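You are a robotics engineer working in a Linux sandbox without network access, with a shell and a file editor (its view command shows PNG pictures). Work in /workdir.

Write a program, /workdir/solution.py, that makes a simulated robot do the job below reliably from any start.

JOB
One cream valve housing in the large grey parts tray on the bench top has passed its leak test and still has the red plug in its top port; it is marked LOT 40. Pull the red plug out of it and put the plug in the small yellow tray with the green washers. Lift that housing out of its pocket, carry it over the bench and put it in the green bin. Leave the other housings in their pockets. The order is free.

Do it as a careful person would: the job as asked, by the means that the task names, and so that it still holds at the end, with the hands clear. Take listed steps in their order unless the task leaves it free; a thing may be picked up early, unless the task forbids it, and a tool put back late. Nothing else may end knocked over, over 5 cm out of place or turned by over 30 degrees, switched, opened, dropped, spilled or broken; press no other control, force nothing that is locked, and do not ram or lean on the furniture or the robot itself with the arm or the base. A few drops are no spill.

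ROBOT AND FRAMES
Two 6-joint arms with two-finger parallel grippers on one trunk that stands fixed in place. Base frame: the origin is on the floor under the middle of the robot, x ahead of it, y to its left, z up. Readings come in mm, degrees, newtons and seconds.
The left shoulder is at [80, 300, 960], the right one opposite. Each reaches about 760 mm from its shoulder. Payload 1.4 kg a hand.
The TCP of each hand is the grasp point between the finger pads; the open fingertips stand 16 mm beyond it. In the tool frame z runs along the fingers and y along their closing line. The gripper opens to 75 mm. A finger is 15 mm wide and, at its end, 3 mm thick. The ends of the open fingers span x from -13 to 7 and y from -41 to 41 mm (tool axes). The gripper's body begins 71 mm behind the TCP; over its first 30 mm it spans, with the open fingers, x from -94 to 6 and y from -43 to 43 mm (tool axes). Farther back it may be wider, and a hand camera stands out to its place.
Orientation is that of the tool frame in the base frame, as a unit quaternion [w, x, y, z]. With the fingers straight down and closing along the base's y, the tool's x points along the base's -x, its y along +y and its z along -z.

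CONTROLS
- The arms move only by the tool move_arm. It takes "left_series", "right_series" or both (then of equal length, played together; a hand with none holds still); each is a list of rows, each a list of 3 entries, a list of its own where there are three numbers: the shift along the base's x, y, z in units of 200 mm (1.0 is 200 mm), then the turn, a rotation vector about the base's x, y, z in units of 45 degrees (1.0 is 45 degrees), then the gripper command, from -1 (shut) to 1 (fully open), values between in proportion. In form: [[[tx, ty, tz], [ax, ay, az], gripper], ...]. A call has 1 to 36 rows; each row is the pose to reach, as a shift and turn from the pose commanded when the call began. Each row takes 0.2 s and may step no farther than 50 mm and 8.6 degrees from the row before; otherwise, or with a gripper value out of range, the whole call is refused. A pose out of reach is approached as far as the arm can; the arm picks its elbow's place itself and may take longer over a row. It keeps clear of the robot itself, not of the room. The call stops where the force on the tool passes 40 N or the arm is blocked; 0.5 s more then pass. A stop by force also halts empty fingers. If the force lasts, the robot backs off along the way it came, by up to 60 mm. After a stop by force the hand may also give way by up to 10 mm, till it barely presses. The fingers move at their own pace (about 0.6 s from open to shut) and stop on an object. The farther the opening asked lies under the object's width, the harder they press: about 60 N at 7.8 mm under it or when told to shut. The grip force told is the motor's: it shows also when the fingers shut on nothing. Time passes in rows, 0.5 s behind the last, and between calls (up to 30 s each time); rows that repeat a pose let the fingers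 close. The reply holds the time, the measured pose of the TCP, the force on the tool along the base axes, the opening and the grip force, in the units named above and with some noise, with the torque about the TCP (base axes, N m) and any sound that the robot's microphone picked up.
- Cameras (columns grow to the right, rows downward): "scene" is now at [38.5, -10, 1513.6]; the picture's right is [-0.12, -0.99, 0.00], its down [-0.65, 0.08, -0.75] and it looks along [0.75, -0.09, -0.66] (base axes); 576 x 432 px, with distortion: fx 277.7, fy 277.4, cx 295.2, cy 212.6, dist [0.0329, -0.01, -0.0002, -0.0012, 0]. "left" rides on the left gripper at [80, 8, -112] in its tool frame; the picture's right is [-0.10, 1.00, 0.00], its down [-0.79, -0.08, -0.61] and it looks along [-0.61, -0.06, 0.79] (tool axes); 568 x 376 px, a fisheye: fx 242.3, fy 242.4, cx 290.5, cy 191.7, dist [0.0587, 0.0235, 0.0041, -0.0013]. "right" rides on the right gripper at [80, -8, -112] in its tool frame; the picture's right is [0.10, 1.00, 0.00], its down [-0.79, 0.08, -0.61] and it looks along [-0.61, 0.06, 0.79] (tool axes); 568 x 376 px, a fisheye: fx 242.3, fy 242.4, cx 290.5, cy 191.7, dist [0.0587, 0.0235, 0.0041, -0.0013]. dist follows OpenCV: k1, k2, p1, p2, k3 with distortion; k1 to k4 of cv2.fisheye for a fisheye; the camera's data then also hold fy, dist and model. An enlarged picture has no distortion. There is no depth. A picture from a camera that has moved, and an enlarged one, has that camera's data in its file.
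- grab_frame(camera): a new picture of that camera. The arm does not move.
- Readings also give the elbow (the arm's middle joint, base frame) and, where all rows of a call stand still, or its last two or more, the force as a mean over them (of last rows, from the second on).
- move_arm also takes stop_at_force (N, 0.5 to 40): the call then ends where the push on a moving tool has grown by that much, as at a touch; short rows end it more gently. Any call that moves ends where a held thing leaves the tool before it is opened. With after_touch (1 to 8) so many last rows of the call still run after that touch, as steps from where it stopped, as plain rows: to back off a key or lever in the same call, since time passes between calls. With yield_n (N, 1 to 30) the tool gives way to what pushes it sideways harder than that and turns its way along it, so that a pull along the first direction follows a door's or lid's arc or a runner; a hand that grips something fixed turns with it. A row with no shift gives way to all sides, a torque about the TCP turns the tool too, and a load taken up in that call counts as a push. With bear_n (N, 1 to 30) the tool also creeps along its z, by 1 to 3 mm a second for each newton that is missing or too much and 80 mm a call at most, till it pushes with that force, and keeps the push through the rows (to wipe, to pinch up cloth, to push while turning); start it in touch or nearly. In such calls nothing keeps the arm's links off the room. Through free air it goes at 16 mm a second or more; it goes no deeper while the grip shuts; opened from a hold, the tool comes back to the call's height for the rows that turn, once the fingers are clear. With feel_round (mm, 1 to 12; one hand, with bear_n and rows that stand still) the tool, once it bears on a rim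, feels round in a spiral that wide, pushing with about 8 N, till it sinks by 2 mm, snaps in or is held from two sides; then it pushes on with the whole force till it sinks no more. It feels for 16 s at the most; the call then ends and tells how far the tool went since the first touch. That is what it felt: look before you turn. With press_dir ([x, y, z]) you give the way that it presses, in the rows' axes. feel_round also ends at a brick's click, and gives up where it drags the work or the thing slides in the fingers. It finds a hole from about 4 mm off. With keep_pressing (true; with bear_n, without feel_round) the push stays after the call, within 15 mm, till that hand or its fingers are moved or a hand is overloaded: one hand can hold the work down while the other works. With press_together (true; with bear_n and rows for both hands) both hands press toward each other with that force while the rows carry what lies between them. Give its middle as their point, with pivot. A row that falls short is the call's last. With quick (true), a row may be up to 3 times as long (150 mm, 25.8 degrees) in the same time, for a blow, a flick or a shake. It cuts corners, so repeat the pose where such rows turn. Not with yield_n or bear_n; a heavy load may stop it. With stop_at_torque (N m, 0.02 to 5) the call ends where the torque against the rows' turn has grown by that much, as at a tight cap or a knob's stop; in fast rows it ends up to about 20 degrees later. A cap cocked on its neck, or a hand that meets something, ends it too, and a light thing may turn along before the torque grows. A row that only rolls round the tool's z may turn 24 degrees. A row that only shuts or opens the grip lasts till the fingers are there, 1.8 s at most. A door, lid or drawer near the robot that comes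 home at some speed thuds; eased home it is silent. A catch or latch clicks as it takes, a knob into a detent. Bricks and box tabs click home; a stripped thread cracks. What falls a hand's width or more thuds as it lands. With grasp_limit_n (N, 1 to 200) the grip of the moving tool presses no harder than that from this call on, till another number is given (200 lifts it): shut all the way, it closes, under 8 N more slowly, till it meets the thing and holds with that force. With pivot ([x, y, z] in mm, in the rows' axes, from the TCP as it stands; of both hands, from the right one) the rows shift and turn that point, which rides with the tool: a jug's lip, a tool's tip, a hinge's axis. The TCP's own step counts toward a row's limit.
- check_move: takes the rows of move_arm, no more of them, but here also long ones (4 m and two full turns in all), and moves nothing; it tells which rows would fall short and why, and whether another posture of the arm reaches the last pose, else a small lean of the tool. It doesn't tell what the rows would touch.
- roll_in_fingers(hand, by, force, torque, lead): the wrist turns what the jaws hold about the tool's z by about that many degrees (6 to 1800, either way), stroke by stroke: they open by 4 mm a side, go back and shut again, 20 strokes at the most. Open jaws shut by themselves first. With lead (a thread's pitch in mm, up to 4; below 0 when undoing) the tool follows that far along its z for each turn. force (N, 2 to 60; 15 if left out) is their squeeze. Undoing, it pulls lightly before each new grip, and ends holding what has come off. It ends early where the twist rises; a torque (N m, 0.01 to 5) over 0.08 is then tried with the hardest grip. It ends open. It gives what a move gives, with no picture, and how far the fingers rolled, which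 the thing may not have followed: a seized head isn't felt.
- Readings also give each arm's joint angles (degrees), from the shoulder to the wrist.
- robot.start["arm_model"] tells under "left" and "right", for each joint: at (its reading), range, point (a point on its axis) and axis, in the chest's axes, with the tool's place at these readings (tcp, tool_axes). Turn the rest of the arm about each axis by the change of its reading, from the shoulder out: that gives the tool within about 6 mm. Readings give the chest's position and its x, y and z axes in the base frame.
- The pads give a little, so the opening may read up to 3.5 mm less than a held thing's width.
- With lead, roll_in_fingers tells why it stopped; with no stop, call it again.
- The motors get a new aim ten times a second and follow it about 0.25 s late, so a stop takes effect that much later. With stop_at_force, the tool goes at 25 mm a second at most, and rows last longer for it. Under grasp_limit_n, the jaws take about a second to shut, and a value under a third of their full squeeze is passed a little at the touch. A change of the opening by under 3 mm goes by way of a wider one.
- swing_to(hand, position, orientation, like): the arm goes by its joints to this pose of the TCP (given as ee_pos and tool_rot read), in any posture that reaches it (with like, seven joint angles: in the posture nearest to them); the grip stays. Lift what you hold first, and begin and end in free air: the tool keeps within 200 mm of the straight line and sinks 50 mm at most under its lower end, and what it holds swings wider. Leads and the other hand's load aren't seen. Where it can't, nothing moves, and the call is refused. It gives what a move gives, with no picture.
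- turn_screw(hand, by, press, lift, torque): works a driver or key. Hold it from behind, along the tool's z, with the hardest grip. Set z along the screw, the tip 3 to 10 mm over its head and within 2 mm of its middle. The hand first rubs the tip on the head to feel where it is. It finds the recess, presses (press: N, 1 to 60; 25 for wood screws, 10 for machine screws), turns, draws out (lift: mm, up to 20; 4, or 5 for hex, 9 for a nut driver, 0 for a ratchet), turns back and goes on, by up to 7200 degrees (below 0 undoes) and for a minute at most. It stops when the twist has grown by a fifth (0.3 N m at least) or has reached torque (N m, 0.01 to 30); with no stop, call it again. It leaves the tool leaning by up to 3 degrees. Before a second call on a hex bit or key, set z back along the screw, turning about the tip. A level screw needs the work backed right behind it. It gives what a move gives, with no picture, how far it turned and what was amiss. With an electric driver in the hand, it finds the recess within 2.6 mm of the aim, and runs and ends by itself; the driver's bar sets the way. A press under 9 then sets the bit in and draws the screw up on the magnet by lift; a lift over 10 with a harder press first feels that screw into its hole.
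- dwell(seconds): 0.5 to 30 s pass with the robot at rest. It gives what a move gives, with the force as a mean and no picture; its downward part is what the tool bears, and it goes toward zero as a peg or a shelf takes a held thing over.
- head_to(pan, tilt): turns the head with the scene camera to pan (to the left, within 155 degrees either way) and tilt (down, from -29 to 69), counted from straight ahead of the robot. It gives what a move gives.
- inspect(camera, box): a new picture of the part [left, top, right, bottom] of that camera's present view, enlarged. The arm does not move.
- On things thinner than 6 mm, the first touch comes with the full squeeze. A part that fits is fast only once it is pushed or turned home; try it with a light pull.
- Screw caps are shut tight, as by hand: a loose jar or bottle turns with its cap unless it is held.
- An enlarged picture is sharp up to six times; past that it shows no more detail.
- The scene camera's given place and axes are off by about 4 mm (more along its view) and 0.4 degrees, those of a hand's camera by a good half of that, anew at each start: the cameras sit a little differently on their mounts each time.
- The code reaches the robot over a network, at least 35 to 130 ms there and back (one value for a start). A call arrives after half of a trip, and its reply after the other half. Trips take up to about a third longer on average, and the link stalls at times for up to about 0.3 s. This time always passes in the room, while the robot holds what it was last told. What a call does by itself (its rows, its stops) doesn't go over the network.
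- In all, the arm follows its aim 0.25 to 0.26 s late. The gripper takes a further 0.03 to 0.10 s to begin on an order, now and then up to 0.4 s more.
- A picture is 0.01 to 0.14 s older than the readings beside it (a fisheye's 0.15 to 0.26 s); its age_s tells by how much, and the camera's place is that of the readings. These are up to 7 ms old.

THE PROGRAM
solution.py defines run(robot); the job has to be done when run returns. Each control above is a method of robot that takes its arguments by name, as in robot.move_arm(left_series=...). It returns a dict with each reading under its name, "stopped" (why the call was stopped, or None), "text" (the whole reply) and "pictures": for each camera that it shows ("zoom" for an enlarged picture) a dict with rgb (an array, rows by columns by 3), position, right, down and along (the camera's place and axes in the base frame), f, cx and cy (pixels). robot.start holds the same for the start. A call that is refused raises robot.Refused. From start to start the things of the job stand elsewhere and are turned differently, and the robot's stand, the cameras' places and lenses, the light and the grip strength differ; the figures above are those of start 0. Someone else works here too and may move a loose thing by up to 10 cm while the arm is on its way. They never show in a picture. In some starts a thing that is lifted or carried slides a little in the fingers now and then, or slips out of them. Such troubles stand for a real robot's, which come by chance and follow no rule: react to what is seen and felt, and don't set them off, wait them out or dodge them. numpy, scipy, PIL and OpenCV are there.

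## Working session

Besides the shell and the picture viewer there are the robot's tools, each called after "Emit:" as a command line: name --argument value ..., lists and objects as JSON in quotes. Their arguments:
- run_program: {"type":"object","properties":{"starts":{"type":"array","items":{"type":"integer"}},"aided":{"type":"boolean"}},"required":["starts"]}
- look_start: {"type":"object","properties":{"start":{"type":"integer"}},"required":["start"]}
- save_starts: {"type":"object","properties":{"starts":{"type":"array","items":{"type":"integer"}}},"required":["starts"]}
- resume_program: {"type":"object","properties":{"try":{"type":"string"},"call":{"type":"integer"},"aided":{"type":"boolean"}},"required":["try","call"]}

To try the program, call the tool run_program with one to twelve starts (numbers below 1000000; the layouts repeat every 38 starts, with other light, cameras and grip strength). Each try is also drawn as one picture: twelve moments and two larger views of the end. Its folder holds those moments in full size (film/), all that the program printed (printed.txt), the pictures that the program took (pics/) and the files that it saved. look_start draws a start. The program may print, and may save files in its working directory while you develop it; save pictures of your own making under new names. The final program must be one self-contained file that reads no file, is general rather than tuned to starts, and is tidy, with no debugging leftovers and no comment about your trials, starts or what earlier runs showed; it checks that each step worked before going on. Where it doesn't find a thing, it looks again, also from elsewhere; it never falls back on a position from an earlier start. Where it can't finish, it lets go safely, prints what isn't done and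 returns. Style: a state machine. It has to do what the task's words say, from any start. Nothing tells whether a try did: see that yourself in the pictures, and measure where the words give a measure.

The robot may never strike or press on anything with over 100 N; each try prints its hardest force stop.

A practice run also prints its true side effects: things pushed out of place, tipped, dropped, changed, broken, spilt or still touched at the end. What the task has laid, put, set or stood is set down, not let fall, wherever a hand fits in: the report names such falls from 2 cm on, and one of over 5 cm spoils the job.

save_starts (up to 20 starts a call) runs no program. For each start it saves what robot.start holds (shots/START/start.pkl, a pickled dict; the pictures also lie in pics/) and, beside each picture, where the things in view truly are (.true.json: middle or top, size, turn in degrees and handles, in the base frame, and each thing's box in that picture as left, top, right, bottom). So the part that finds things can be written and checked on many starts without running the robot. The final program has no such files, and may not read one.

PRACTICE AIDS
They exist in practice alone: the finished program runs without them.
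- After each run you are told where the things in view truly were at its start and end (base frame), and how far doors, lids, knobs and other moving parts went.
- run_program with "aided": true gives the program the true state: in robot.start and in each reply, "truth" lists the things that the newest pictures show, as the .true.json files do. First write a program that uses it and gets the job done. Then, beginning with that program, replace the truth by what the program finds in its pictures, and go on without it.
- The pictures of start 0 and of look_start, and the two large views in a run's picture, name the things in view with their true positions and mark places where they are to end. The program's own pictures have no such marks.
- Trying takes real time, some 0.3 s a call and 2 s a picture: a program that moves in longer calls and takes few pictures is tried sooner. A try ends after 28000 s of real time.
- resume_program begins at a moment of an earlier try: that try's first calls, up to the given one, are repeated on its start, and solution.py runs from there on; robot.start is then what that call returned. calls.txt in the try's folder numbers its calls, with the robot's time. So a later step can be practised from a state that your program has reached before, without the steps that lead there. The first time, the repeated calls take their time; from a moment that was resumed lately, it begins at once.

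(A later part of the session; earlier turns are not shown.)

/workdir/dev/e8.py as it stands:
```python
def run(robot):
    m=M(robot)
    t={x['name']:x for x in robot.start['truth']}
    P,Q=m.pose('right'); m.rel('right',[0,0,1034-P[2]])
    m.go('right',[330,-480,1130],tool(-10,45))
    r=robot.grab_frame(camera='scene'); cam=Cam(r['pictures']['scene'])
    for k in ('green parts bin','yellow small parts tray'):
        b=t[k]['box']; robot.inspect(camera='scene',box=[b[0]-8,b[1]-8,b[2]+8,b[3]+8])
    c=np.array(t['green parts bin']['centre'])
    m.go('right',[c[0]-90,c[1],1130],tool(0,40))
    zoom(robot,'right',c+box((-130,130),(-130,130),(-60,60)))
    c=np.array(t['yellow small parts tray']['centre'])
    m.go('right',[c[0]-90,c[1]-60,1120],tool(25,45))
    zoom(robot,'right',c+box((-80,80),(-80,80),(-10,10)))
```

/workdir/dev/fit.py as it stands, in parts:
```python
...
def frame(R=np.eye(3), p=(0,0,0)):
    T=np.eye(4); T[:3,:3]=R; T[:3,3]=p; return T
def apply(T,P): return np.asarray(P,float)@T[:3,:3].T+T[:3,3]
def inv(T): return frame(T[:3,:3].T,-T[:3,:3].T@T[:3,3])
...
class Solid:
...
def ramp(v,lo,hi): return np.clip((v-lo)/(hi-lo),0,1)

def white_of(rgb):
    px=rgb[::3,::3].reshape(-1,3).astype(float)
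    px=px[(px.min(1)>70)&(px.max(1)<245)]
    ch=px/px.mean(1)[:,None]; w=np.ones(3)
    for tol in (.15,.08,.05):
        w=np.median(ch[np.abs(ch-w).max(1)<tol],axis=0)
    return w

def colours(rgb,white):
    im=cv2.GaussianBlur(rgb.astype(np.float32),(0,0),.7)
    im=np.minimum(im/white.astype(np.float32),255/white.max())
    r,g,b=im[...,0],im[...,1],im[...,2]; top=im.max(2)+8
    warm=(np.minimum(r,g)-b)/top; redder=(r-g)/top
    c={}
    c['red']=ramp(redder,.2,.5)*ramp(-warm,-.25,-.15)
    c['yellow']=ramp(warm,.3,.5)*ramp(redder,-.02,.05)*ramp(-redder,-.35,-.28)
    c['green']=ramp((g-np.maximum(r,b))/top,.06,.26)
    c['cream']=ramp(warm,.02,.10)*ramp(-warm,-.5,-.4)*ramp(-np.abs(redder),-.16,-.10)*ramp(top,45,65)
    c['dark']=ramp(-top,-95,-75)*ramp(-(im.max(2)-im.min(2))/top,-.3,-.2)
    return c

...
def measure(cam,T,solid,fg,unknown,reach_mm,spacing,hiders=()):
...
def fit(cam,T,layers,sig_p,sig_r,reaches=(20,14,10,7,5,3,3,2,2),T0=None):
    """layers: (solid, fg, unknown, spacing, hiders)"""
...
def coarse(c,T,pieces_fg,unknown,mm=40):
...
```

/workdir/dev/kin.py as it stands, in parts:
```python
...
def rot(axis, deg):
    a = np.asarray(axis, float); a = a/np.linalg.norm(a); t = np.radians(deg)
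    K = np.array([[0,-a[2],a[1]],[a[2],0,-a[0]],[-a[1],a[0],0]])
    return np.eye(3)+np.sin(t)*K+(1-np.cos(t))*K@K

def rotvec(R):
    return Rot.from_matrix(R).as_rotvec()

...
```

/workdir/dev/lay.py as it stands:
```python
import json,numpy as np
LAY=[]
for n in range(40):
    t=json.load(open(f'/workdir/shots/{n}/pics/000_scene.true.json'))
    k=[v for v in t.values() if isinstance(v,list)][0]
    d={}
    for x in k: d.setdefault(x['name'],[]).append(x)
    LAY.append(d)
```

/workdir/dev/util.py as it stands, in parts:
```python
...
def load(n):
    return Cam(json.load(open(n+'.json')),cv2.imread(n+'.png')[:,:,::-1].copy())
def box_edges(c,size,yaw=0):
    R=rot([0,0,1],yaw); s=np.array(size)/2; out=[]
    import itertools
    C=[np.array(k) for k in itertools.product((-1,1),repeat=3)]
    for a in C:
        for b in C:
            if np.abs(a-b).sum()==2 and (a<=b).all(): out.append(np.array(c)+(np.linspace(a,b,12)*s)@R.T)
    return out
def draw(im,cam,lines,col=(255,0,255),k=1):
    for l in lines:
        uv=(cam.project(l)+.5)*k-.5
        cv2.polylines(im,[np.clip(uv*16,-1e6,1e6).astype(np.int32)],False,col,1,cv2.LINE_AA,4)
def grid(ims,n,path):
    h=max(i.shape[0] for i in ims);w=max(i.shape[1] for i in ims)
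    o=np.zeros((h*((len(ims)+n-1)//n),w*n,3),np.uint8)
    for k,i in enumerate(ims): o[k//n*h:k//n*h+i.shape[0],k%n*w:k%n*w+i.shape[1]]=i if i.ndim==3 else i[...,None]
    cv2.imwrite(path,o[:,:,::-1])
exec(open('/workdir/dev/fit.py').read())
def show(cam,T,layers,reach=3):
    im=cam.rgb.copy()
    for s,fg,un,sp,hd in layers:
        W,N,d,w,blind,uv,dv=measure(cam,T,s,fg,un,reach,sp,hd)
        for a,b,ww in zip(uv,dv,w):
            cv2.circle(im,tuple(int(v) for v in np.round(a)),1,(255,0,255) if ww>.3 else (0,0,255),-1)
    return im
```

```bash
cd /workdir && sed -i "s/b=t\[k\]\['box'\];/uv=cam.project(apply(frame(rot([0,0,1],t[k]['yaw']),t[k]['centre']),box((-.5,.5),(-.5,.5),(-.5,.5))*t[k]['size'])); b=[int(v) for v in np.r_[uv.min(0),uv.max(0)]];/" dev/e8.py && cat dev/{kin,cam,fit,shape,handm,mv,e8}.py > solution.py
```

```text
(no output)
```

Emit:
run_program --starts '[1,4,9]' --aided true

```text
start 1: the program ran to its end; ended at 9 s after 11 calls; force stops 0; side effects: none; picture: runs/013_start1/film.png
truly, at the start (base frame, mm): valve housing middle [526.0, 263.0, 960.0], turned 0.0 degrees; red port plug middle [521.0, 263.0, 993.0], turned 0.0 degrees; yellow small parts tray middle [527.0, 40.0, 912.0], turned 2.0 degrees; green parts bin middle [524.0, -227.0, 962.0], turned -91.0 degrees; valve housing middle [526.0, 473.0, 960.0], turned 0.0 degrees; top spares drawer middle [567.0, -263.0, 762.0], slid to 0.0 (shut 0.0, open 400.0); parts tray middle [575.0, 420.0, 911.0], turned 90.0 degrees; fibre sealing washer middle [496.0, 60.0, 905.0], turned 2.0 degrees; top tool drawer middle [567.0, 182.0, 762.0], slid to 0.0 (shut 0.0, open 400.0); fibre sealing washer middle [497.0, 21.0, 908.0], turned 2.0 degrees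; fibre sealing washer middle [523.0, 32.0, 905.0], turned 2.0 degrees; fibre sealing washer middle [556.0, 58.0, 908.0], turned 2.0 degrees; valve housing middle [526.0, 578.0, 960.0], turned 0.0 degrees; fibre sealing washer middle [557.0, 18.0, 905.0], turned 2.0 degrees; second spares drawer middle [561.0, -263.0, 589.0], slid to 0.0 (shut 0.0, open 400.0); second tool drawer middle [561.0, 182.0, 589.0], slid to 0.0 (shut 0.0, open 400.0)
truly, at the end (base frame, mm): valve housing middle [526.0, 263.0, 960.0], turned 0.0 degrees; red port plug middle [521.0, 263.0, 993.0], turned 0.0 degrees; yellow small parts tray middle [527.0, 40.0, 912.0], turned 2.0 degrees; green parts bin middle [524.0, -227.0, 962.0], turned -91.0 degrees; fibre sealing washer middle [497.0, 21.0, 908.0], turned 2.0 degrees; fibre sealing washer middle [494.0, 19.0, 905.0], turned 2.0 degrees; fibre sealing washer middle [523.0, 32.0, 905.0], turned 2.0 degrees; fibre sealing washer middle [496.0, 60.0, 905.0], turned 2.0 degrees; fibre sealing washer middle [557.0, 18.0, 905.0], turned 2.0 degrees; fibre sealing washer middle [556.0, 58.0, 908.0], turned 2.0 degrees; fibre sealing washer middle [559.0, 60.0, 905.0], turned 2.0 degrees; valve housing middle [526.0, 473.0, 960.0], turned 0.0 degrees; parts tray middle [575.0, 420.0, 911.0], turned 90.0 degrees; top tool drawer middle [567.0, 182.0, 762.0], slid to 0.0 (shut 0.0, open 400.0); valve housing middle [526.0, 578.0, 960.0], turned 0.0 degrees; parts scale tare button middle [739.0, -130.0, 919.0], slid to -0.0 (shut 0.0, open 2.0)
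truly, parts that move: top spares drawer slides from 0 (shut) to 400 (open) mm: 0 at the start, 0 to 0 on the way, 0 at the end; top tool drawer slides from 0 (shut) to 400 (open) mm: 0 at the start, 0 to 0 on the way, 0 at the end; second spares drawer slides from 0 (shut) to 400 (open) mm: 0 at the start, 0 to 0 on the way, 0 at the end; second tool drawer slides from 0 (shut) to 400 (open) mm: 0 at the start, 0 to 0 on the way, 0 at the end; parts scale tare button slides from 0 (shut) to 2 (open) mm: -0 at the start, -0 to -0 on the way, -0 at the end

start 4: the program ran to its end; ended at 8 s after 11 calls; force stops 0; side effects: none; picture: runs/013_start4/film.png
truly, at the start (base frame, mm): valve housing middle [526.0, 213.0, 960.0], turned 0.0 degrees; red port plug middle [521.0, 213.0, 993.0], turned 0.0 degrees; yellow small parts tray middle [609.0, 27.0, 912.0], turned -107.0 degrees; green parts bin middle [561.0, -194.0, 962.0], turned 88.0 degrees; valve housing middle [526.0, 423.0, 960.0], turned 0.0 degrees; parts tray middle [575.0, 370.0, 911.0], turned 90.0 degrees; top spares drawer middle [567.0, -313.0, 762.0], slid to 0.0 (shut 0.0, open 400.0); valve housing middle [526.0, 528.0, 960.0], turned 0.0 degrees; top tool drawer middle [567.0, 132.0, 762.0], slid to 0.0 (shut 0.0, open 400.0); fibre sealing washer middle [601.0, 62.0, 908.0], turned -107.0 degrees; second spares drawer middle [561.0, -313.0, 589.0], slid to 0.0 (shut 0.0, open 400.0); rubber stamp middle [700.0, -335.0, 939.0], turned -90.0 degrees; fibre sealing washer middle [603.0, 33.0, 905.0], turned -107.0 degrees; fibre sealing washer middle [638.0, 49.0, 905.0], turned -107.0 degrees; second tool drawer middle [561.0, 132.0, 589.0], slid to 0.0 (shut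 0.0, open 400.0); fibre sealing washer middle [616.0, -7.0, 908.0], turned -107.0 degrees
truly, at the end (base frame, mm): valve housing middle [526.0, 213.0, 960.0], turned 0.0 degrees; red port plug middle [521.0, 213.0, 993.0], turned 0.0 degrees; yellow small parts tray middle [609.0, 27.0, 912.0], turned -107.0 degrees; green parts bin middle [561.0, -194.0, 962.0], turned 88.0 degrees; fibre sealing washer middle [578.0, 6.0, 905.0], turned -107.0 degrees; fibre sealing washer middle [616.0, -7.0, 908.0], turned -107.0 degrees; fibre sealing washer middle [617.0, -10.0, 905.0], turned -107.0 degrees; fibre sealing washer middle [603.0, 33.0, 905.0], turned -107.0 degrees; fibre sealing washer middle [601.0, 62.0, 908.0], turned -107.0 degrees; fibre sealing washer middle [600.0, 65.0, 905.0], turned -107.0 degrees; fibre sealing washer middle [638.0, 49.0, 905.0], turned -107.0 degrees; valve housing middle [526.0, 423.0, 960.0], turned 0.0 degrees; parts tray middle [575.0, 370.0, 911.0], turned 90.0 degrees; parts scale tare button middle [739.0, -180.0, 919.0], slid to -0.0 (shut 0.0, open 2.0); valve housing middle [526.0, 528.0, 960.0], turned 0.0 degrees; top tool drawer middle [567.0, 132.0, 762.0], slid to 0.0 (shut 0.0, open 400.0)
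truly, parts that move: top spares drawer slides from 0 (shut) to 400 (open) mm: 0 at the start, 0 to 0 on the way, 0 at the end; top tool drawer slides from 0 (shut) to 400 (open) mm: 0 at the start, 0 to 0 on the way, 0 at the end; second spares drawer slides from 0 (shut) to 400 (open) mm: 0 at the start, 0 to 0 on the way, 0 at the end; second tool drawer slides from 0 (shut) to 400 (open) mm: 0 at the start, 0 to 0 on the way, 0 at the end; parts scale tare button slides from 0 (shut) to 2 (open) mm: -0 at the start, -0 to -0 on the way, -0 at the end

start 9: the program ran to its end; ended at 7 s after 11 calls; force stops 0; side effects: none; picture: runs/013_start9/film.png
truly, at the start (base frame, mm): valve housing middle [476.0, 163.0, 960.0], turned 0.0 degrees; red port plug middle [471.0, 163.0, 993.0], turned 0.0 degrees; yellow small parts tray middle [489.0, -25.0, 912.0], turned -165.0 degrees; green parts bin middle [458.0, -287.0, 962.0], turned -133.0 degrees; valve housing middle [476.0, 373.0, 960.0], turned 0.0 degrees; parts tray middle [525.0, 320.0, 911.0], turned 90.0 degrees; valve housing middle [476.0, 478.0, 960.0], turned 0.0 degrees; fibre sealing washer middle [455.0, -10.0, 905.0], turned -165.0 degrees; fibre sealing washer middle [514.0, 0.0, 908.0], turned -165.0 degrees; fibre sealing washer middle [491.0, -16.0, 905.0], turned -165.0 degrees; fibre sealing washer middle [465.0, -49.0, 908.0], turned -165.0 degrees; top spares drawer middle [517.0, -363.0, 762.0], slid to 0.0 (shut 0.0, open 400.0); fibre sealing washer middle [462.0, -52.0, 905.0], turned -165.0 degrees; top tool drawer middle [517.0, 82.0, 762.0], slid to 0.0 (shut 0.0, open 400.0); fibre sealing washer middle [523.0, -37.0, 905.0], turned -165.0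 degrees; rubber stamp middle [650.0, -385.0, 939.0], turned -90.0 degrees
truly, at the end (base frame, mm): valve housing middle [476.0, 163.0, 960.0], turned 0.0 degrees; red port plug middle [471.0, 163.0, 993.0], turned 0.0 degrees; yellow small parts tray middle [489.0, -25.0, 912.0], turned -165.0 degrees; green parts bin middle [458.0, -287.0, 962.0], turned -133.0 degrees; valve housing middle [476.0, 373.0, 960.0], turned 0.0 degrees; fibre sealing washer middle [465.0, -49.0, 908.0], turned -165.0 degrees; fibre sealing washer middle [462.0, -52.0, 905.0], turned -165.0 degrees; fibre sealing washer middle [455.0, -10.0, 905.0], turned -165.0 degrees; fibre sealing washer middle [491.0, -16.0, 905.0], turned -165.0 degrees; fibre sealing washer middle [523.0, -37.0, 905.0], turned -165.0 degrees; parts tray middle [525.0, 320.0, 911.0], turned 90.0 degrees; fibre sealing washer middle [514.0, 0.0, 908.0], turned -165.0 degrees; valve housing middle [476.0, 478.0, 960.0], turned 0.0 degrees; fibre sealing washer middle [517.0, 3.0, 905.0], turned -165.0 degrees; parts scale tare button middle [689.0, -230.0, 919.0], slid to -0.0 (shut 0.0, open 2.0); top tool drawer middle [517.0, 82.0, 762.0], slid to 0.0 (shut 0.0, open 400.0)
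truly, parts that move: top spares drawer slides from 0 (shut) to 400 (open) mm: 0 at the start, 0 to 0 on the way, 0 at the end; top tool drawer slides from 0 (shut) to 400 (open) mm: 0 at the start, 0 to 0 on the way, 0 at the end; parts scale tare button slides from 0 (shut) to 2 (open) mm: -0 at the start, -0 to -0 on the way, -0 at the end
```

```bash
cd /workdir && cat > dev/v1.py <<'E'
exec(open('/workdir/dev/util.py').read())
ims=[]
for n in (1,4,9):
    fs=sorted(glob.glob(f'runs/013_start{n}/pics/*_zoom.png'))
    ims+=[cv2.resize(load(f[:-4]).rgb,None,fx=.75,fy=.75,interpolation=cv2.INTER_AREA) for f in fs]
grid(ims,4,'pics/bins.png')
E
python3 dev/v1.py; ls runs/013_start1/pics
```

```text
000_left.json
000_left.png
000_right.json
000_right.png
000_scene.json
000_scene.png
003_scene.json
003_scene.png
004_zoom.json
004_zoom.png
005_zoom.json
005_zoom.png
007_right.json
007_right.png
008_zoom.json
008_zoom.png
010_right.json
010_right.png
011_zoom.json
011_zoom.png
```

View /workdir/pics/bins.png

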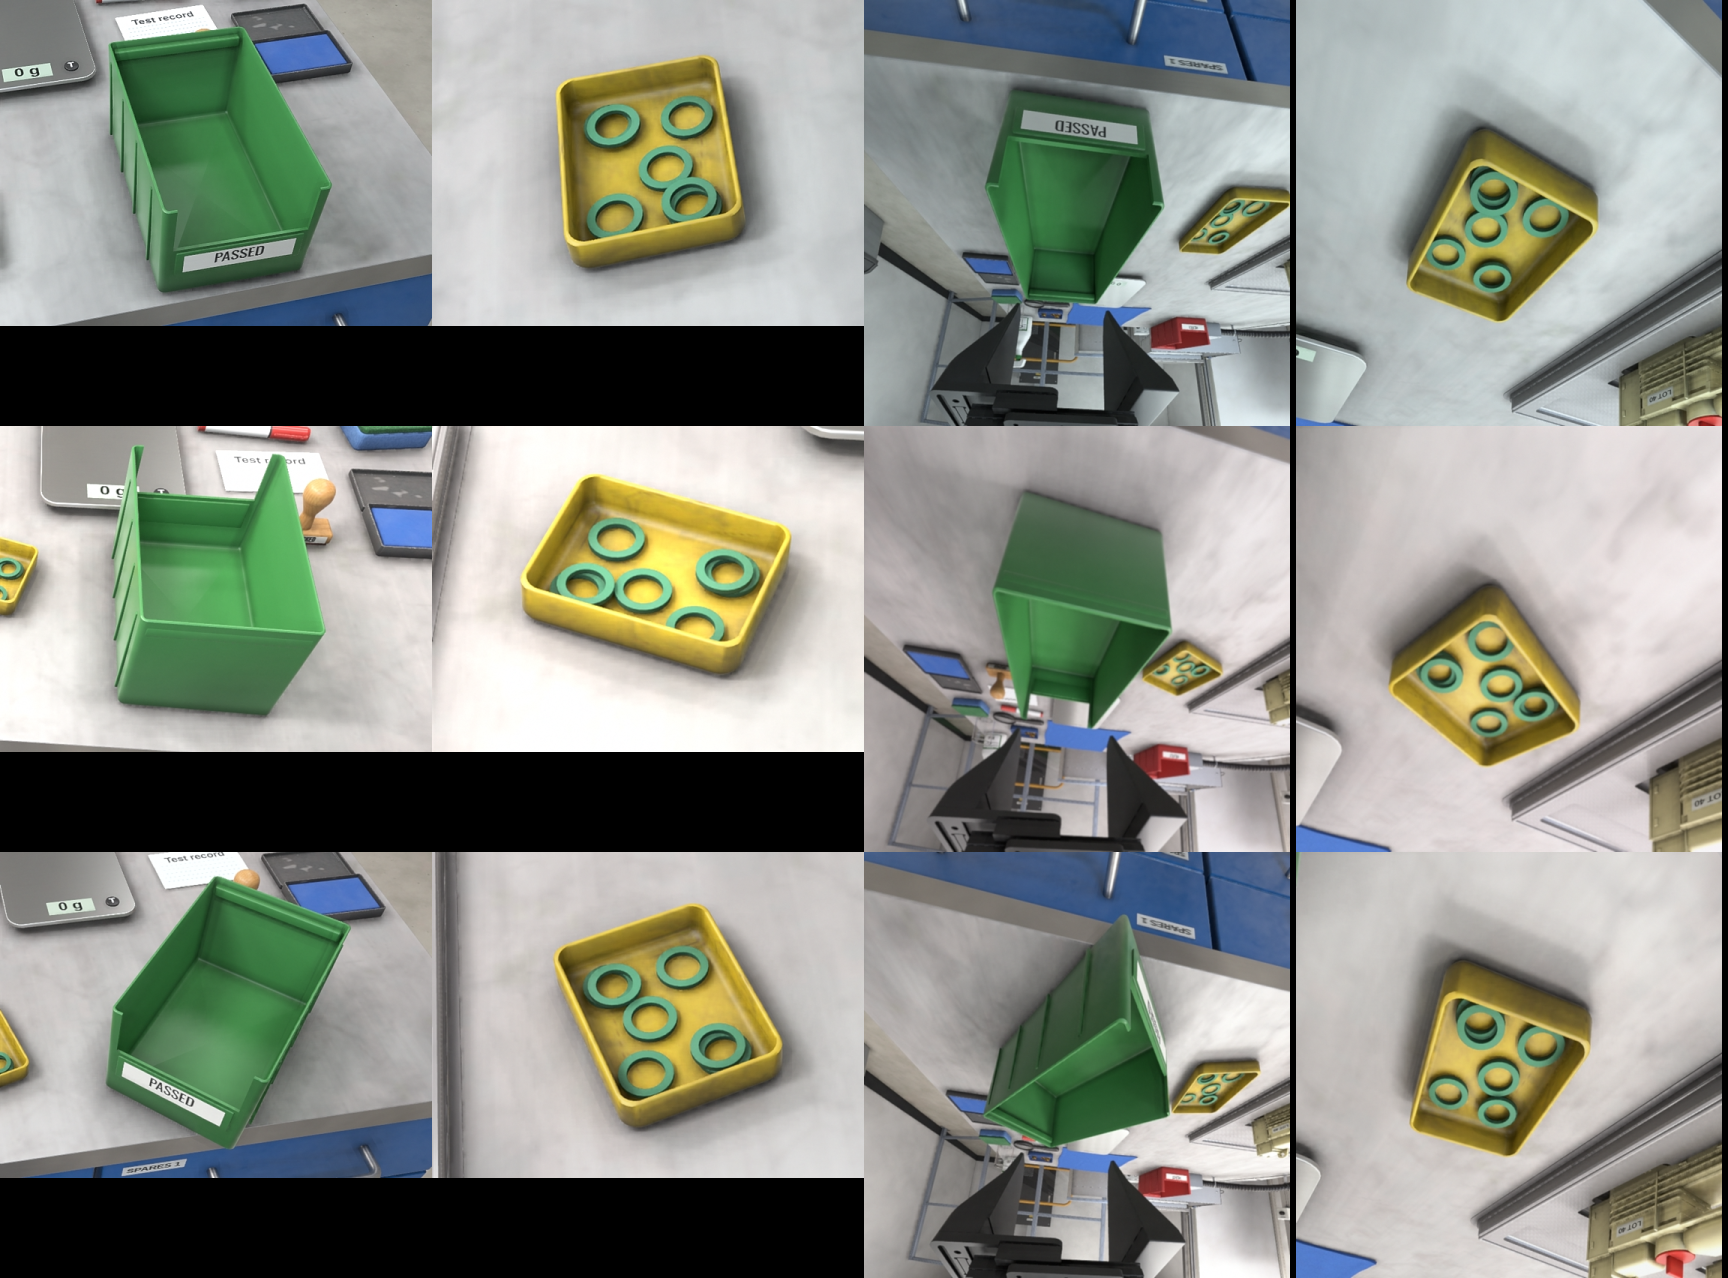

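```bash
cd /workdir && cat > dev/b1.py <<'E'
exec(open('/workdir/dev/util.py').read()); exec(open('/workdir/dev/lay.py').read())
from scipy.optimize import least_squares
def binp(p):
    q=type('q',(),p); out=[]
    prof=[(q.yb,0,q.wb),(q.yt,125,q.w),(-q.ys,125,q.w),(-q.yf,q.zf,q.wf),(-q.y0,0,q.wb)]
    for s in (1,-1): out.append(np.array([(s*(w-t),y,z) for y,z,w in prof for t in (0,q.t)]))
    for a,b,d in ((0,1,(0,-3,0)),(3,4,(0,3,0)),(0,4,(0,0,3))):
        out.append(np.array([np.array([s*prof[i][2],prof[i][0],prof[i][1]])+k*np.array(d) for i in (a,b) for s in (1,-1) for k in (0,1)]))
    return out
def trayp(p):
    q=type('q',(),p); a=np.radians(np.arange(0,91,30))
    return [np.array([(sx*(q.a-q.r+q.r*np.cos(t)-i),sy*(q.b-q.r+q.r*np.sin(t)-i),z) for sx in (1,-1) for sy in (1,-1) for t in a for z,i in ((0,q.i),(24,0))])]
def views(name,ks,fgf):
    V=[]
    for n in (1,4,9):
        t=LAY[n][name][0]; T=frame(rot([0,0,1],t['yaw']),t['centre'][:2]+[900])
        for k,full in ks:
            c=load(f'runs/013_start{n}/pics/{k}_zoom'); col=colours(c.rgb,white_of(load(f'runs/013_start{n}/pics/{full}').rgb))
            V.append([c,T,fgf(col),col['dark']*0])
    return V
def opt(V,f,p,free):
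    for it in range(4):
        S=Solid(f(p)); data=[]
        for v in V:
            c,T,fg,un=v
            if it==0: T=coarse(c,T,[(f(p),fg,1)],un,60)
            T,q,s=fit(c,T,[(S,fg,un,.01,())],30,5); v[1]=T
            W,N,d,w,blind,uv,dv=measure(c,T,S,fg,un,5,.01); data.append((W,N,d,w,uv+dv))
        print([round(float(np.median(np.abs(d[w>.3]))),2) for W,N,d,w,_ in data])
        def res(x):
            pp=dict(p,**dict(zip(free,x[:len(free)]))); Ps=np.vstack(f(pp)); out=[]
            for i,(v,(W,N,d,w,uv)) in enumerate(zip(V,data)):
                T=v[1]; e=x[len(free)+6*i:][:6]
                L=apply(inv(T),W); P0=np.vstack(f(p))
                # move each outline point with the two ends of its edge
                out.append((d-np.einsum('ij,ij->i',N,(MIX[i]@(Ps-P0))@T[:3,:3].T+e[:3]+np.cross(np.radians(e[3:]),W-T[:3,3])))*w); out.append(e*.05)
            return np.concatenate(out+[(x[:len(free)]-[p[k] for k in free])*.1])
        P0=np.vstack(f(p)); MIX=[]
        ends=[[np.abs(P0-e[k]).sum(1).argmin() for k in (0,1)] for e in S.edges]
        for v,(W,N,d,w,uv) in zip(V,data):
            L=apply(inv(v[1]),W); a,b=S.edges[:,0],S.edges[:,1]
            t=np.clip(np.einsum('nej,ej->ne',L[:,None]-a,b-a)/((b-a)**2).sum(1),0,1)
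            j=np.linalg.norm(a+(b-a)*t[...,None]-L[:,None],axis=2).argmin(1); Mx=np.zeros((len(L),len(P0)))
            for r,jj in enumerate(j): Mx[r,ends[jj][0]]+=1-t[r,jj]; Mx[r,ends[jj][1]]+=t[r,jj]
            MIX.append(Mx)
        x=least_squares(res,np.r_[[p[k] for k in free],np.zeros(6*len(V))],loss='soft_l1',f_scale=.5).x
        p=dict(p,**{k:round(float(v),1) for k,v in zip(free,x)}); print(p)
    return [cv2.resize(show(c,T,[(Solid(f(p)),fg,un,.01,())]),None,fx=.7,fy=.7,interpolation=cv2.INTER_AREA) for c,T,fg,un in V]
V=views('green parts bin',(('004','003_scene'),('008','007_right')),lambda c:c['green'])
p=dict(yb=115,yt=117.5,ys=92,yf=117.5,y0=105,zf=62,w=75,wf=74,wb=72,t=4)
ims=opt(V,binp,p,['yb','ys','yf','y0','zf','w','wf','wb'])
print([(v[1][:3,3].round(),np.degrees(rotvec(v[1][:3,:3])).round()) for v in V])
V=views('yellow small parts tray',(('005','003_scene'),('011','010_right')),lambda c:np.maximum(c['yellow'],0))
ims+=opt(V,trayp,dict(a=57.5,b=45,r=9,i=1),['b','r','i'])
print([(v[1][:3,3].round(),np.degrees(rotvec(v[1][:3,:3])).round()) for v in V])
grid(ims,4,'pics/bins2.png')
E
python3 dev/b1.py; python3 -c "
exec(open('dev/lay.py').read()); print(LAY[1]['yellow small parts tray'])"
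```

```text
[{'name': 'yellow small parts tray', 'centre': [527.0, 40.0, 912.0], 'size': [115.0, 90.0, 24.0], 'yaw': 2.0, 'tilt': 0, 'foot_top_z': [900.0, 924.0], 'box': [234, 231, 264, 265]}]Traceback (most recent call last):
  File "/workdir/dev/b1.py", line 51, in <module>
    ims=opt(V,binp,p,['yb','ys','yf','y0','zf','w','wf','wb'])
  File "/workdir/dev/b1.py", line 27, in opt
    T,q,s=fit(c,T,[(S,fg,un,.01,())],30,5); v[1]=T
          ~~~^^^^^^^^^^^^^^^^^^^^^^^^^^^^^
  File "<string>", line 108, in fit
  File "<string>", line 100, in measure
  File "<string>", line 79, in edge_offsets
cv2.error: OpenCV(4.12.0) /io/opencv/modules/imgproc/src/imgwarp.cpp:1713: error: (-215:Assertion failed) dst.cols < SHRT_MAX && dst.rows < SHRT_MAX && src.cols < SHRT_MAX && src.rows < SHRT_MAX in function 'remap'
```

View /workdir/pics/bins2.png

```text
The path /workdir/pics/bins2.png does not exist. Please provide a valid path.
```

```bash
cd /workdir && sed -i 's/,\.01,())/,3,())/g; s/un,5,\.01)/un,5,3)/' dev/b1.py && python3 dev/b1.py
```

```text
[0.35, 0.23, 0.31, 0.77, 0.34, 0.31]
{'yb': 114.4, 'yt': 117.5, 'ys': 100.2, 'yf': 111.6, 'y0': 99.7, 'zf': 66.1, 'w': 71.7, 'wf': 66.5, 'wb': 68.7, 't': 4}
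[0.33, 0.22, 0.19, 0.24, 0.31, 0.22]
{'yb': 113.9, 'yt': 117.5, 'ys': 102.0, 'yf': 108.7, 'y0': 97.9, 'zf': 67.2, 'w': 71.0, 'wf': 63.3, 'wb': 68.4, 't': 4}
[0.32, 0.26, 0.17, 0.23, 0.3, 0.24]
{'yb': 113.6, 'yt': 117.5, 'ys': 102.4, 'yf': 107.9, 'y0': 97.0, 'zf': 67.4, 'w': 70.6, 'wf': 62.6, 'wb': 68.1, 't': 4}
[0.33, 0.26, 0.18, 0.22, 0.3, 0.29]
{'yb': 113.6, 'yt': 117.5, 'ys': 101.9, 'yf': 107.6, 'y0': 96.7, 'zf': 67.4, 'w': 70.5, 'wf': 63.0, 'wb': 67.9, 't': 4}
[(array([ 495., -220.,  925.]), array([  0.,  -0., -91.])), (array([ 520., -229.,  918.]), array([  1.,  -3., -90.])), (array([ 559., -188.,  920.]), array([ 0., -0., 89.])), (array([ 570., -190.,  914.]), array([-0., -2., 86.])), (array([ 426., -278.,  928.]), array([  -2.,    0., -134.])), (array([ 455., -281.,  904.]), array([   1.,    1., -135.]))]
[0.08, 0.14, 0.08, 0.2, 0.07, 0.08]
{'a': 57.5, 'b': 45.2, 'r': 6.6, 'i': 1.9}
[0.07, 0.12, 0.09, 0.22, 0.08, 0.07]
{'a': 57.5, 'b': 45.3, 'r': 6.7, 'i': 2.4}
[0.08, 0.14, 0.08, 0.21, 0.08, 0.08]
{'a': 57.5, 'b': 45.2, 'r': 6.7, 'i': 2.9}
[0.08, 0.12, 0.09, 0.19, 0.08, 0.08]
{'a': 57.5, 'b': 45.1, 'r': 6.7, 'i': 3.1}
[(array([533.,  38., 894.]), array([0., 1., 2.])), (array([546.,  59., 905.]), array([ 1., -3.,  3.])), (array([630.,  27., 888.]), array([  -1.,    2., -107.])), (array([630.,  47., 917.]), array([   4.,    3., -108.])), (array([489., -34., 898.]), array([  -3.,   -1., -166.])), (array([497., -17., 899.]), array([  -2.,    3., -166.]))]
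```

View /workdir/pics/bins2.png

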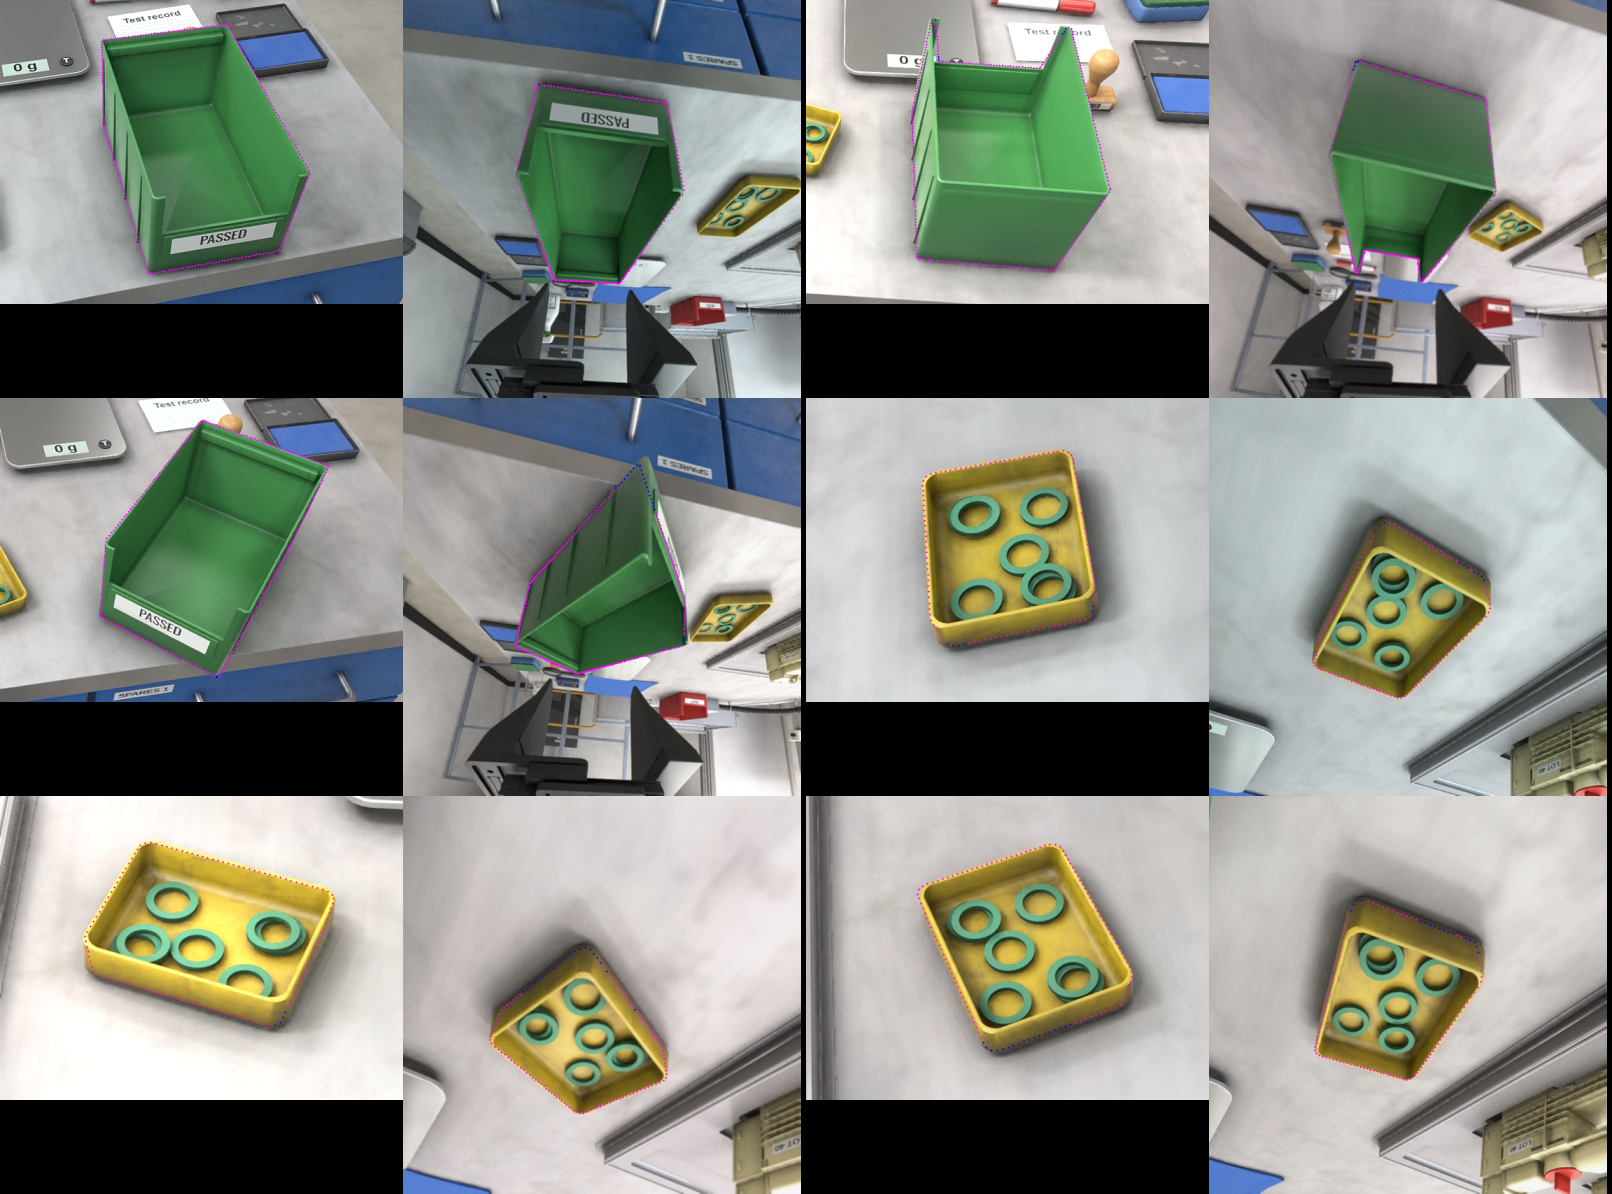

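```bash
cd /workdir && python3 - <<'E'
s=open('dev/fit.py').read()
s=s.replace("    c['green']=ramp((g-np.maximum(r,b))/top,.06,.26)","    c['green']=ramp((g-np.maximum(r,b))/top,.03,.15)\n    c['tray']=ramp(warm,.06,.26)*ramp(-redder,-.35,-.28)")
open('dev/fit.py','w').write(s)
s=open('dev/b1.py').read()
s=s.replace("V.append([c,T,fgf(col),col['dark']*0])","V.append([c,T,fgf(col),col['dark']*0]); c.T0=T; c.sig=4 if 'scene' in full else 30")
s=s.replace("out.append(e*.05)","out.append(np.r_[(T[:3,3]+e[:3]-v[0].T0[:3,3])*6/v[0].sig,(np.degrees(rotvec(T[:3,:3]@v[0].T0[:3,:3].T))+e[3:])*20/v[0].sig])")
s=s.replace("30,5); v[1]=T","c.sig,c.sig/6,T0=c.T0); v[1]=T").replace("np.maximum(c['yellow'],0)","c['tray']")
s=s.replace("['yb','ys','yf','y0','zf','w','wf','wb']","['yb','yt','ys','yf','y0','zf','w','wf','wb']").replace("['b','r','i']","['a','b','r','i']").replace("ys=92","ys=108").replace("zf=62","zf=68")
open('dev/b1.py','w').write(s)
E
python3 dev/b1.py
```

```text
[0.5, 0.25, 0.29, 0.48, 0.39, 0.25]
{'yb': 110.0, 'yt': 111.9, 'ys': 118.5, 'yf': 120.6, 'y0': 110.1, 'zf': 66.4, 'w': 73.5, 'wf': 68.8, 'wb': 69.6, 't': 4}
[0.25, 0.25, 0.21, 0.24, 0.33, 0.49]
{'yb': 108.6, 'yt': 110.7, 'ys': 119.8, 'yf': 121.2, 'y0': 111.0, 'zf': 66.9, 'w': 73.3, 'wf': 63.7, 'wb': 69.7, 't': 4}
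[0.26, 0.26, 0.18, 0.23, 0.38, 0.51]
{'yb': 108.1, 'yt': 110.1, 'ys': 116.8, 'yf': 123.0, 'y0': 111.2, 'zf': 65.5, 'w': 73.2, 'wf': 65.8, 'wb': 69.4, 't': 4}
[0.26, 0.27, 0.24, 0.22, 0.3, 0.43]
{'yb': 108.4, 'yt': 110.4, 'ys': 116.7, 'yf': 121.9, 'y0': 111.1, 'zf': 66.2, 'w': 73.3, 'wf': 63.4, 'wb': 69.6, 't': 4}
[(array([ 516., -225.,  914.]), array([  1.,  -1., -91.])), (array([ 535., -229.,  916.]), array([  1.,  -4., -90.])), (array([ 558., -191.,  911.]), array([ 0., -0., 89.])), (array([ 566., -189.,  911.]), array([-0., -2., 86.])), (array([ 448., -290.,  915.]), array([   1.,   -0., -133.])), (array([ 467., -289.,  902.]), array([   0.,    2., -135.]))]
[0.33, 0.07, 0.3, 0.1, 0.31, 0.12]
{'a': 56.9, 'b': 45.4, 'r': 7.8, 'i': 1.4}
[0.06, 0.07, 0.31, 0.12, 0.06, 0.11]
{'a': 56.9, 'b': 45.4, 'r': 7.6, 'i': 1.5}
[0.06, 0.08, 0.32, 0.12, 0.07, 0.11]
{'a': 56.9, 'b': 45.4, 'r': 7.7, 'i': 1.5}
[0.06, 0.08, 0.33, 0.12, 0.07, 0.11]
{'a': 56.9, 'b': 45.4, 'r': 7.6, 'i': 1.5}
[(array([528.,  38., 901.]), array([0., 0., 2.])), (array([540.,  54., 913.]), array([ 1., -3.,  3.])), (array([614.,  26., 905.]), array([  -0.,    1., -107.])), (array([625.,  44., 922.]), array([   4.,    3., -108.])), (array([489., -34., 900.]), array([  -0.,    0., -165.])), (array([494., -19., 903.]), array([  -1.,    3., -166.]))]
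```

```bash
cd /workdir && cat > dev/v1.py <<'E'
exec(open('/workdir/dev/util.py').read()); exec(open('/workdir/dev/lay.py').read())
ims=[]
for n in (1,4,9):
    c=load(f'runs/013_start{n}/pics/004_zoom'); t=LAY[n]['green parts bin'][0]; im=c.rgb.copy()
    draw(im,c,box_edges(np.array(t['centre'])+[0,0,.5],t['size'],t['yaw'])); ims.append(im)
grid(ims,3,'pics/bins.png')
E
python3 dev/v1.py
```

```text
(no output)
```

View /workdir/pics/bins.png

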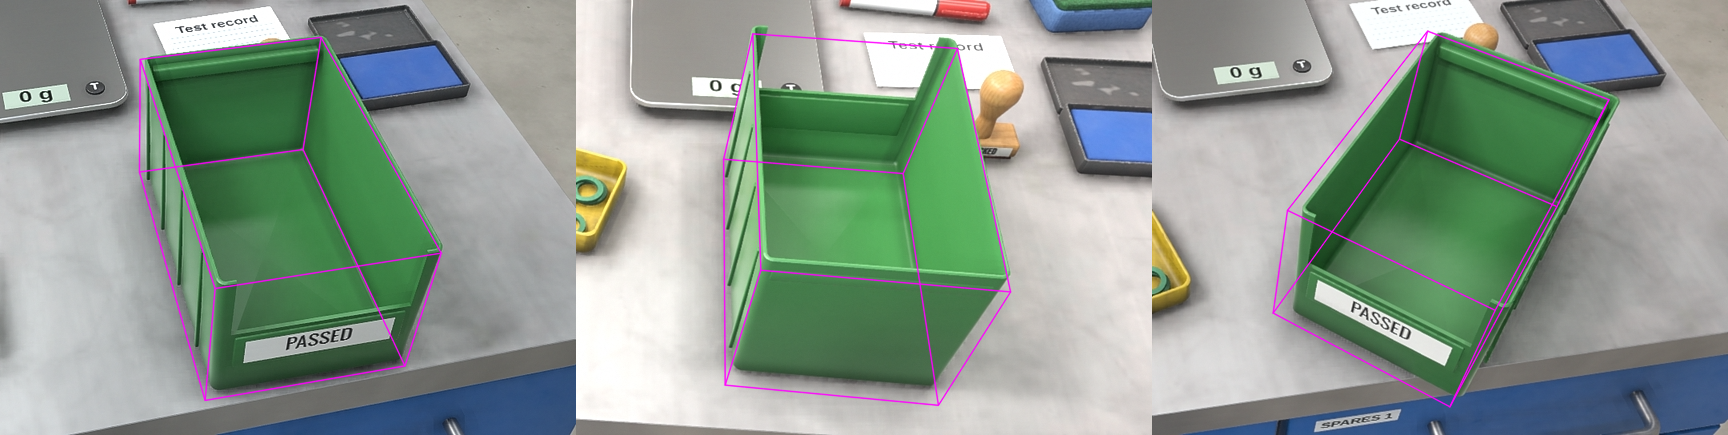

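```bash
cd /workdir && python3 - <<'E'
s=open('dev/b1.py').read()
a=s.index("def binp"); b=s.index("def trayp")
s=s[:a]+'''def binp(p):
    q=type('q',(),p)
    def at(x,y,z,t):
        k=z/125; w=q.wb+(q.w-q.wb)*k-t; l=q.lb+(q.l-q.lb)*k-t
        return (x[0]*(w-x[1]),y[0]*(l-y[1]),z)
    def wall(xs,ys,zs): return np.array([at(x,y,z,t) for x in xs for y in ys for z in zs for t in (0,3)])
    c=q.c; H=(0,125)
    out=[wall([(s,0)],[(1,c),(-1,c)],H) for s in (1,-1)]
    out+=[wall([(1,c),(-1,c)],[(1,0)],H),wall([(1,c),(-1,c)],[(-1,0)],(0,q.zf)),wall([(1,c),(-1,c)],[(1,c),(-1,c)],(0,4))]
    out+=[np.vstack([wall([(s,0)],[(u,c)],H),wall([(s,c),(s,q.post)],[(u,0)],H)]) for s in (1,-1) for u in (1,-1)]
    return out
'''+s[b:]
s=s.replace("p=dict(yb=115,yt=117.5,ys=108,yf=117.5,y0=105,zf=68,w=75,wf=74,wb=72,t=4)","p=dict(w=75,l=117.5,wb=69,lb=110,c=5,zf=68,post=12)").replace("['yb','yt','ys','yf','y0','zf','w','wf','wb']","list(p)")
open('dev/b1.py','w').write(s)
E
python3 dev/b1.py | head -9
```

```text
[0.3, 0.32, 0.48, 0.4, 0.46, 0.49]
{'w': 75.8, 'l': 118.0, 'wb': 72.0, 'lb': 114.1, 'c': 3.5, 'zf': 70.4, 'post': 9.2}
[0.19, 0.22, 0.19, 0.22, 0.54, 0.28]
{'w': 75.6, 'l': 117.5, 'wb': 71.9, 'lb': 114.2, 'c': 3.2, 'zf': 70.4, 'post': 8.9}
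[0.18, 0.19, 0.18, 0.24, 0.54, 0.24]
{'w': 75.6, 'l': 117.4, 'wb': 71.9, 'lb': 114.2, 'c': 3.0, 'zf': 70.4, 'post': 8.8}
[0.16, 0.22, 0.17, 0.21, 0.61, 0.25]
{'w': 75.6, 'l': 117.4, 'wb': 71.9, 'lb': 114.2, 'c': 3.0, 'zf': 70.3, 'post': 8.8}
[(array([ 526., -230.,  901.]), array([ -0.,  -0., -91.])), (array([ 540., -226.,  911.]), array([  2.,  -2., -90.])), (array([ 572., -195.,  900.]), array([ 0.,  0., 89.])), (array([ 574., -187.,  906.]), array([-0., -3., 86.])), (array([ 455., -295.,  904.]), array([   0.,    1., -133.])), (array([ 465., -284.,  900.]), array([  -0.,    1., -135.]))]
```

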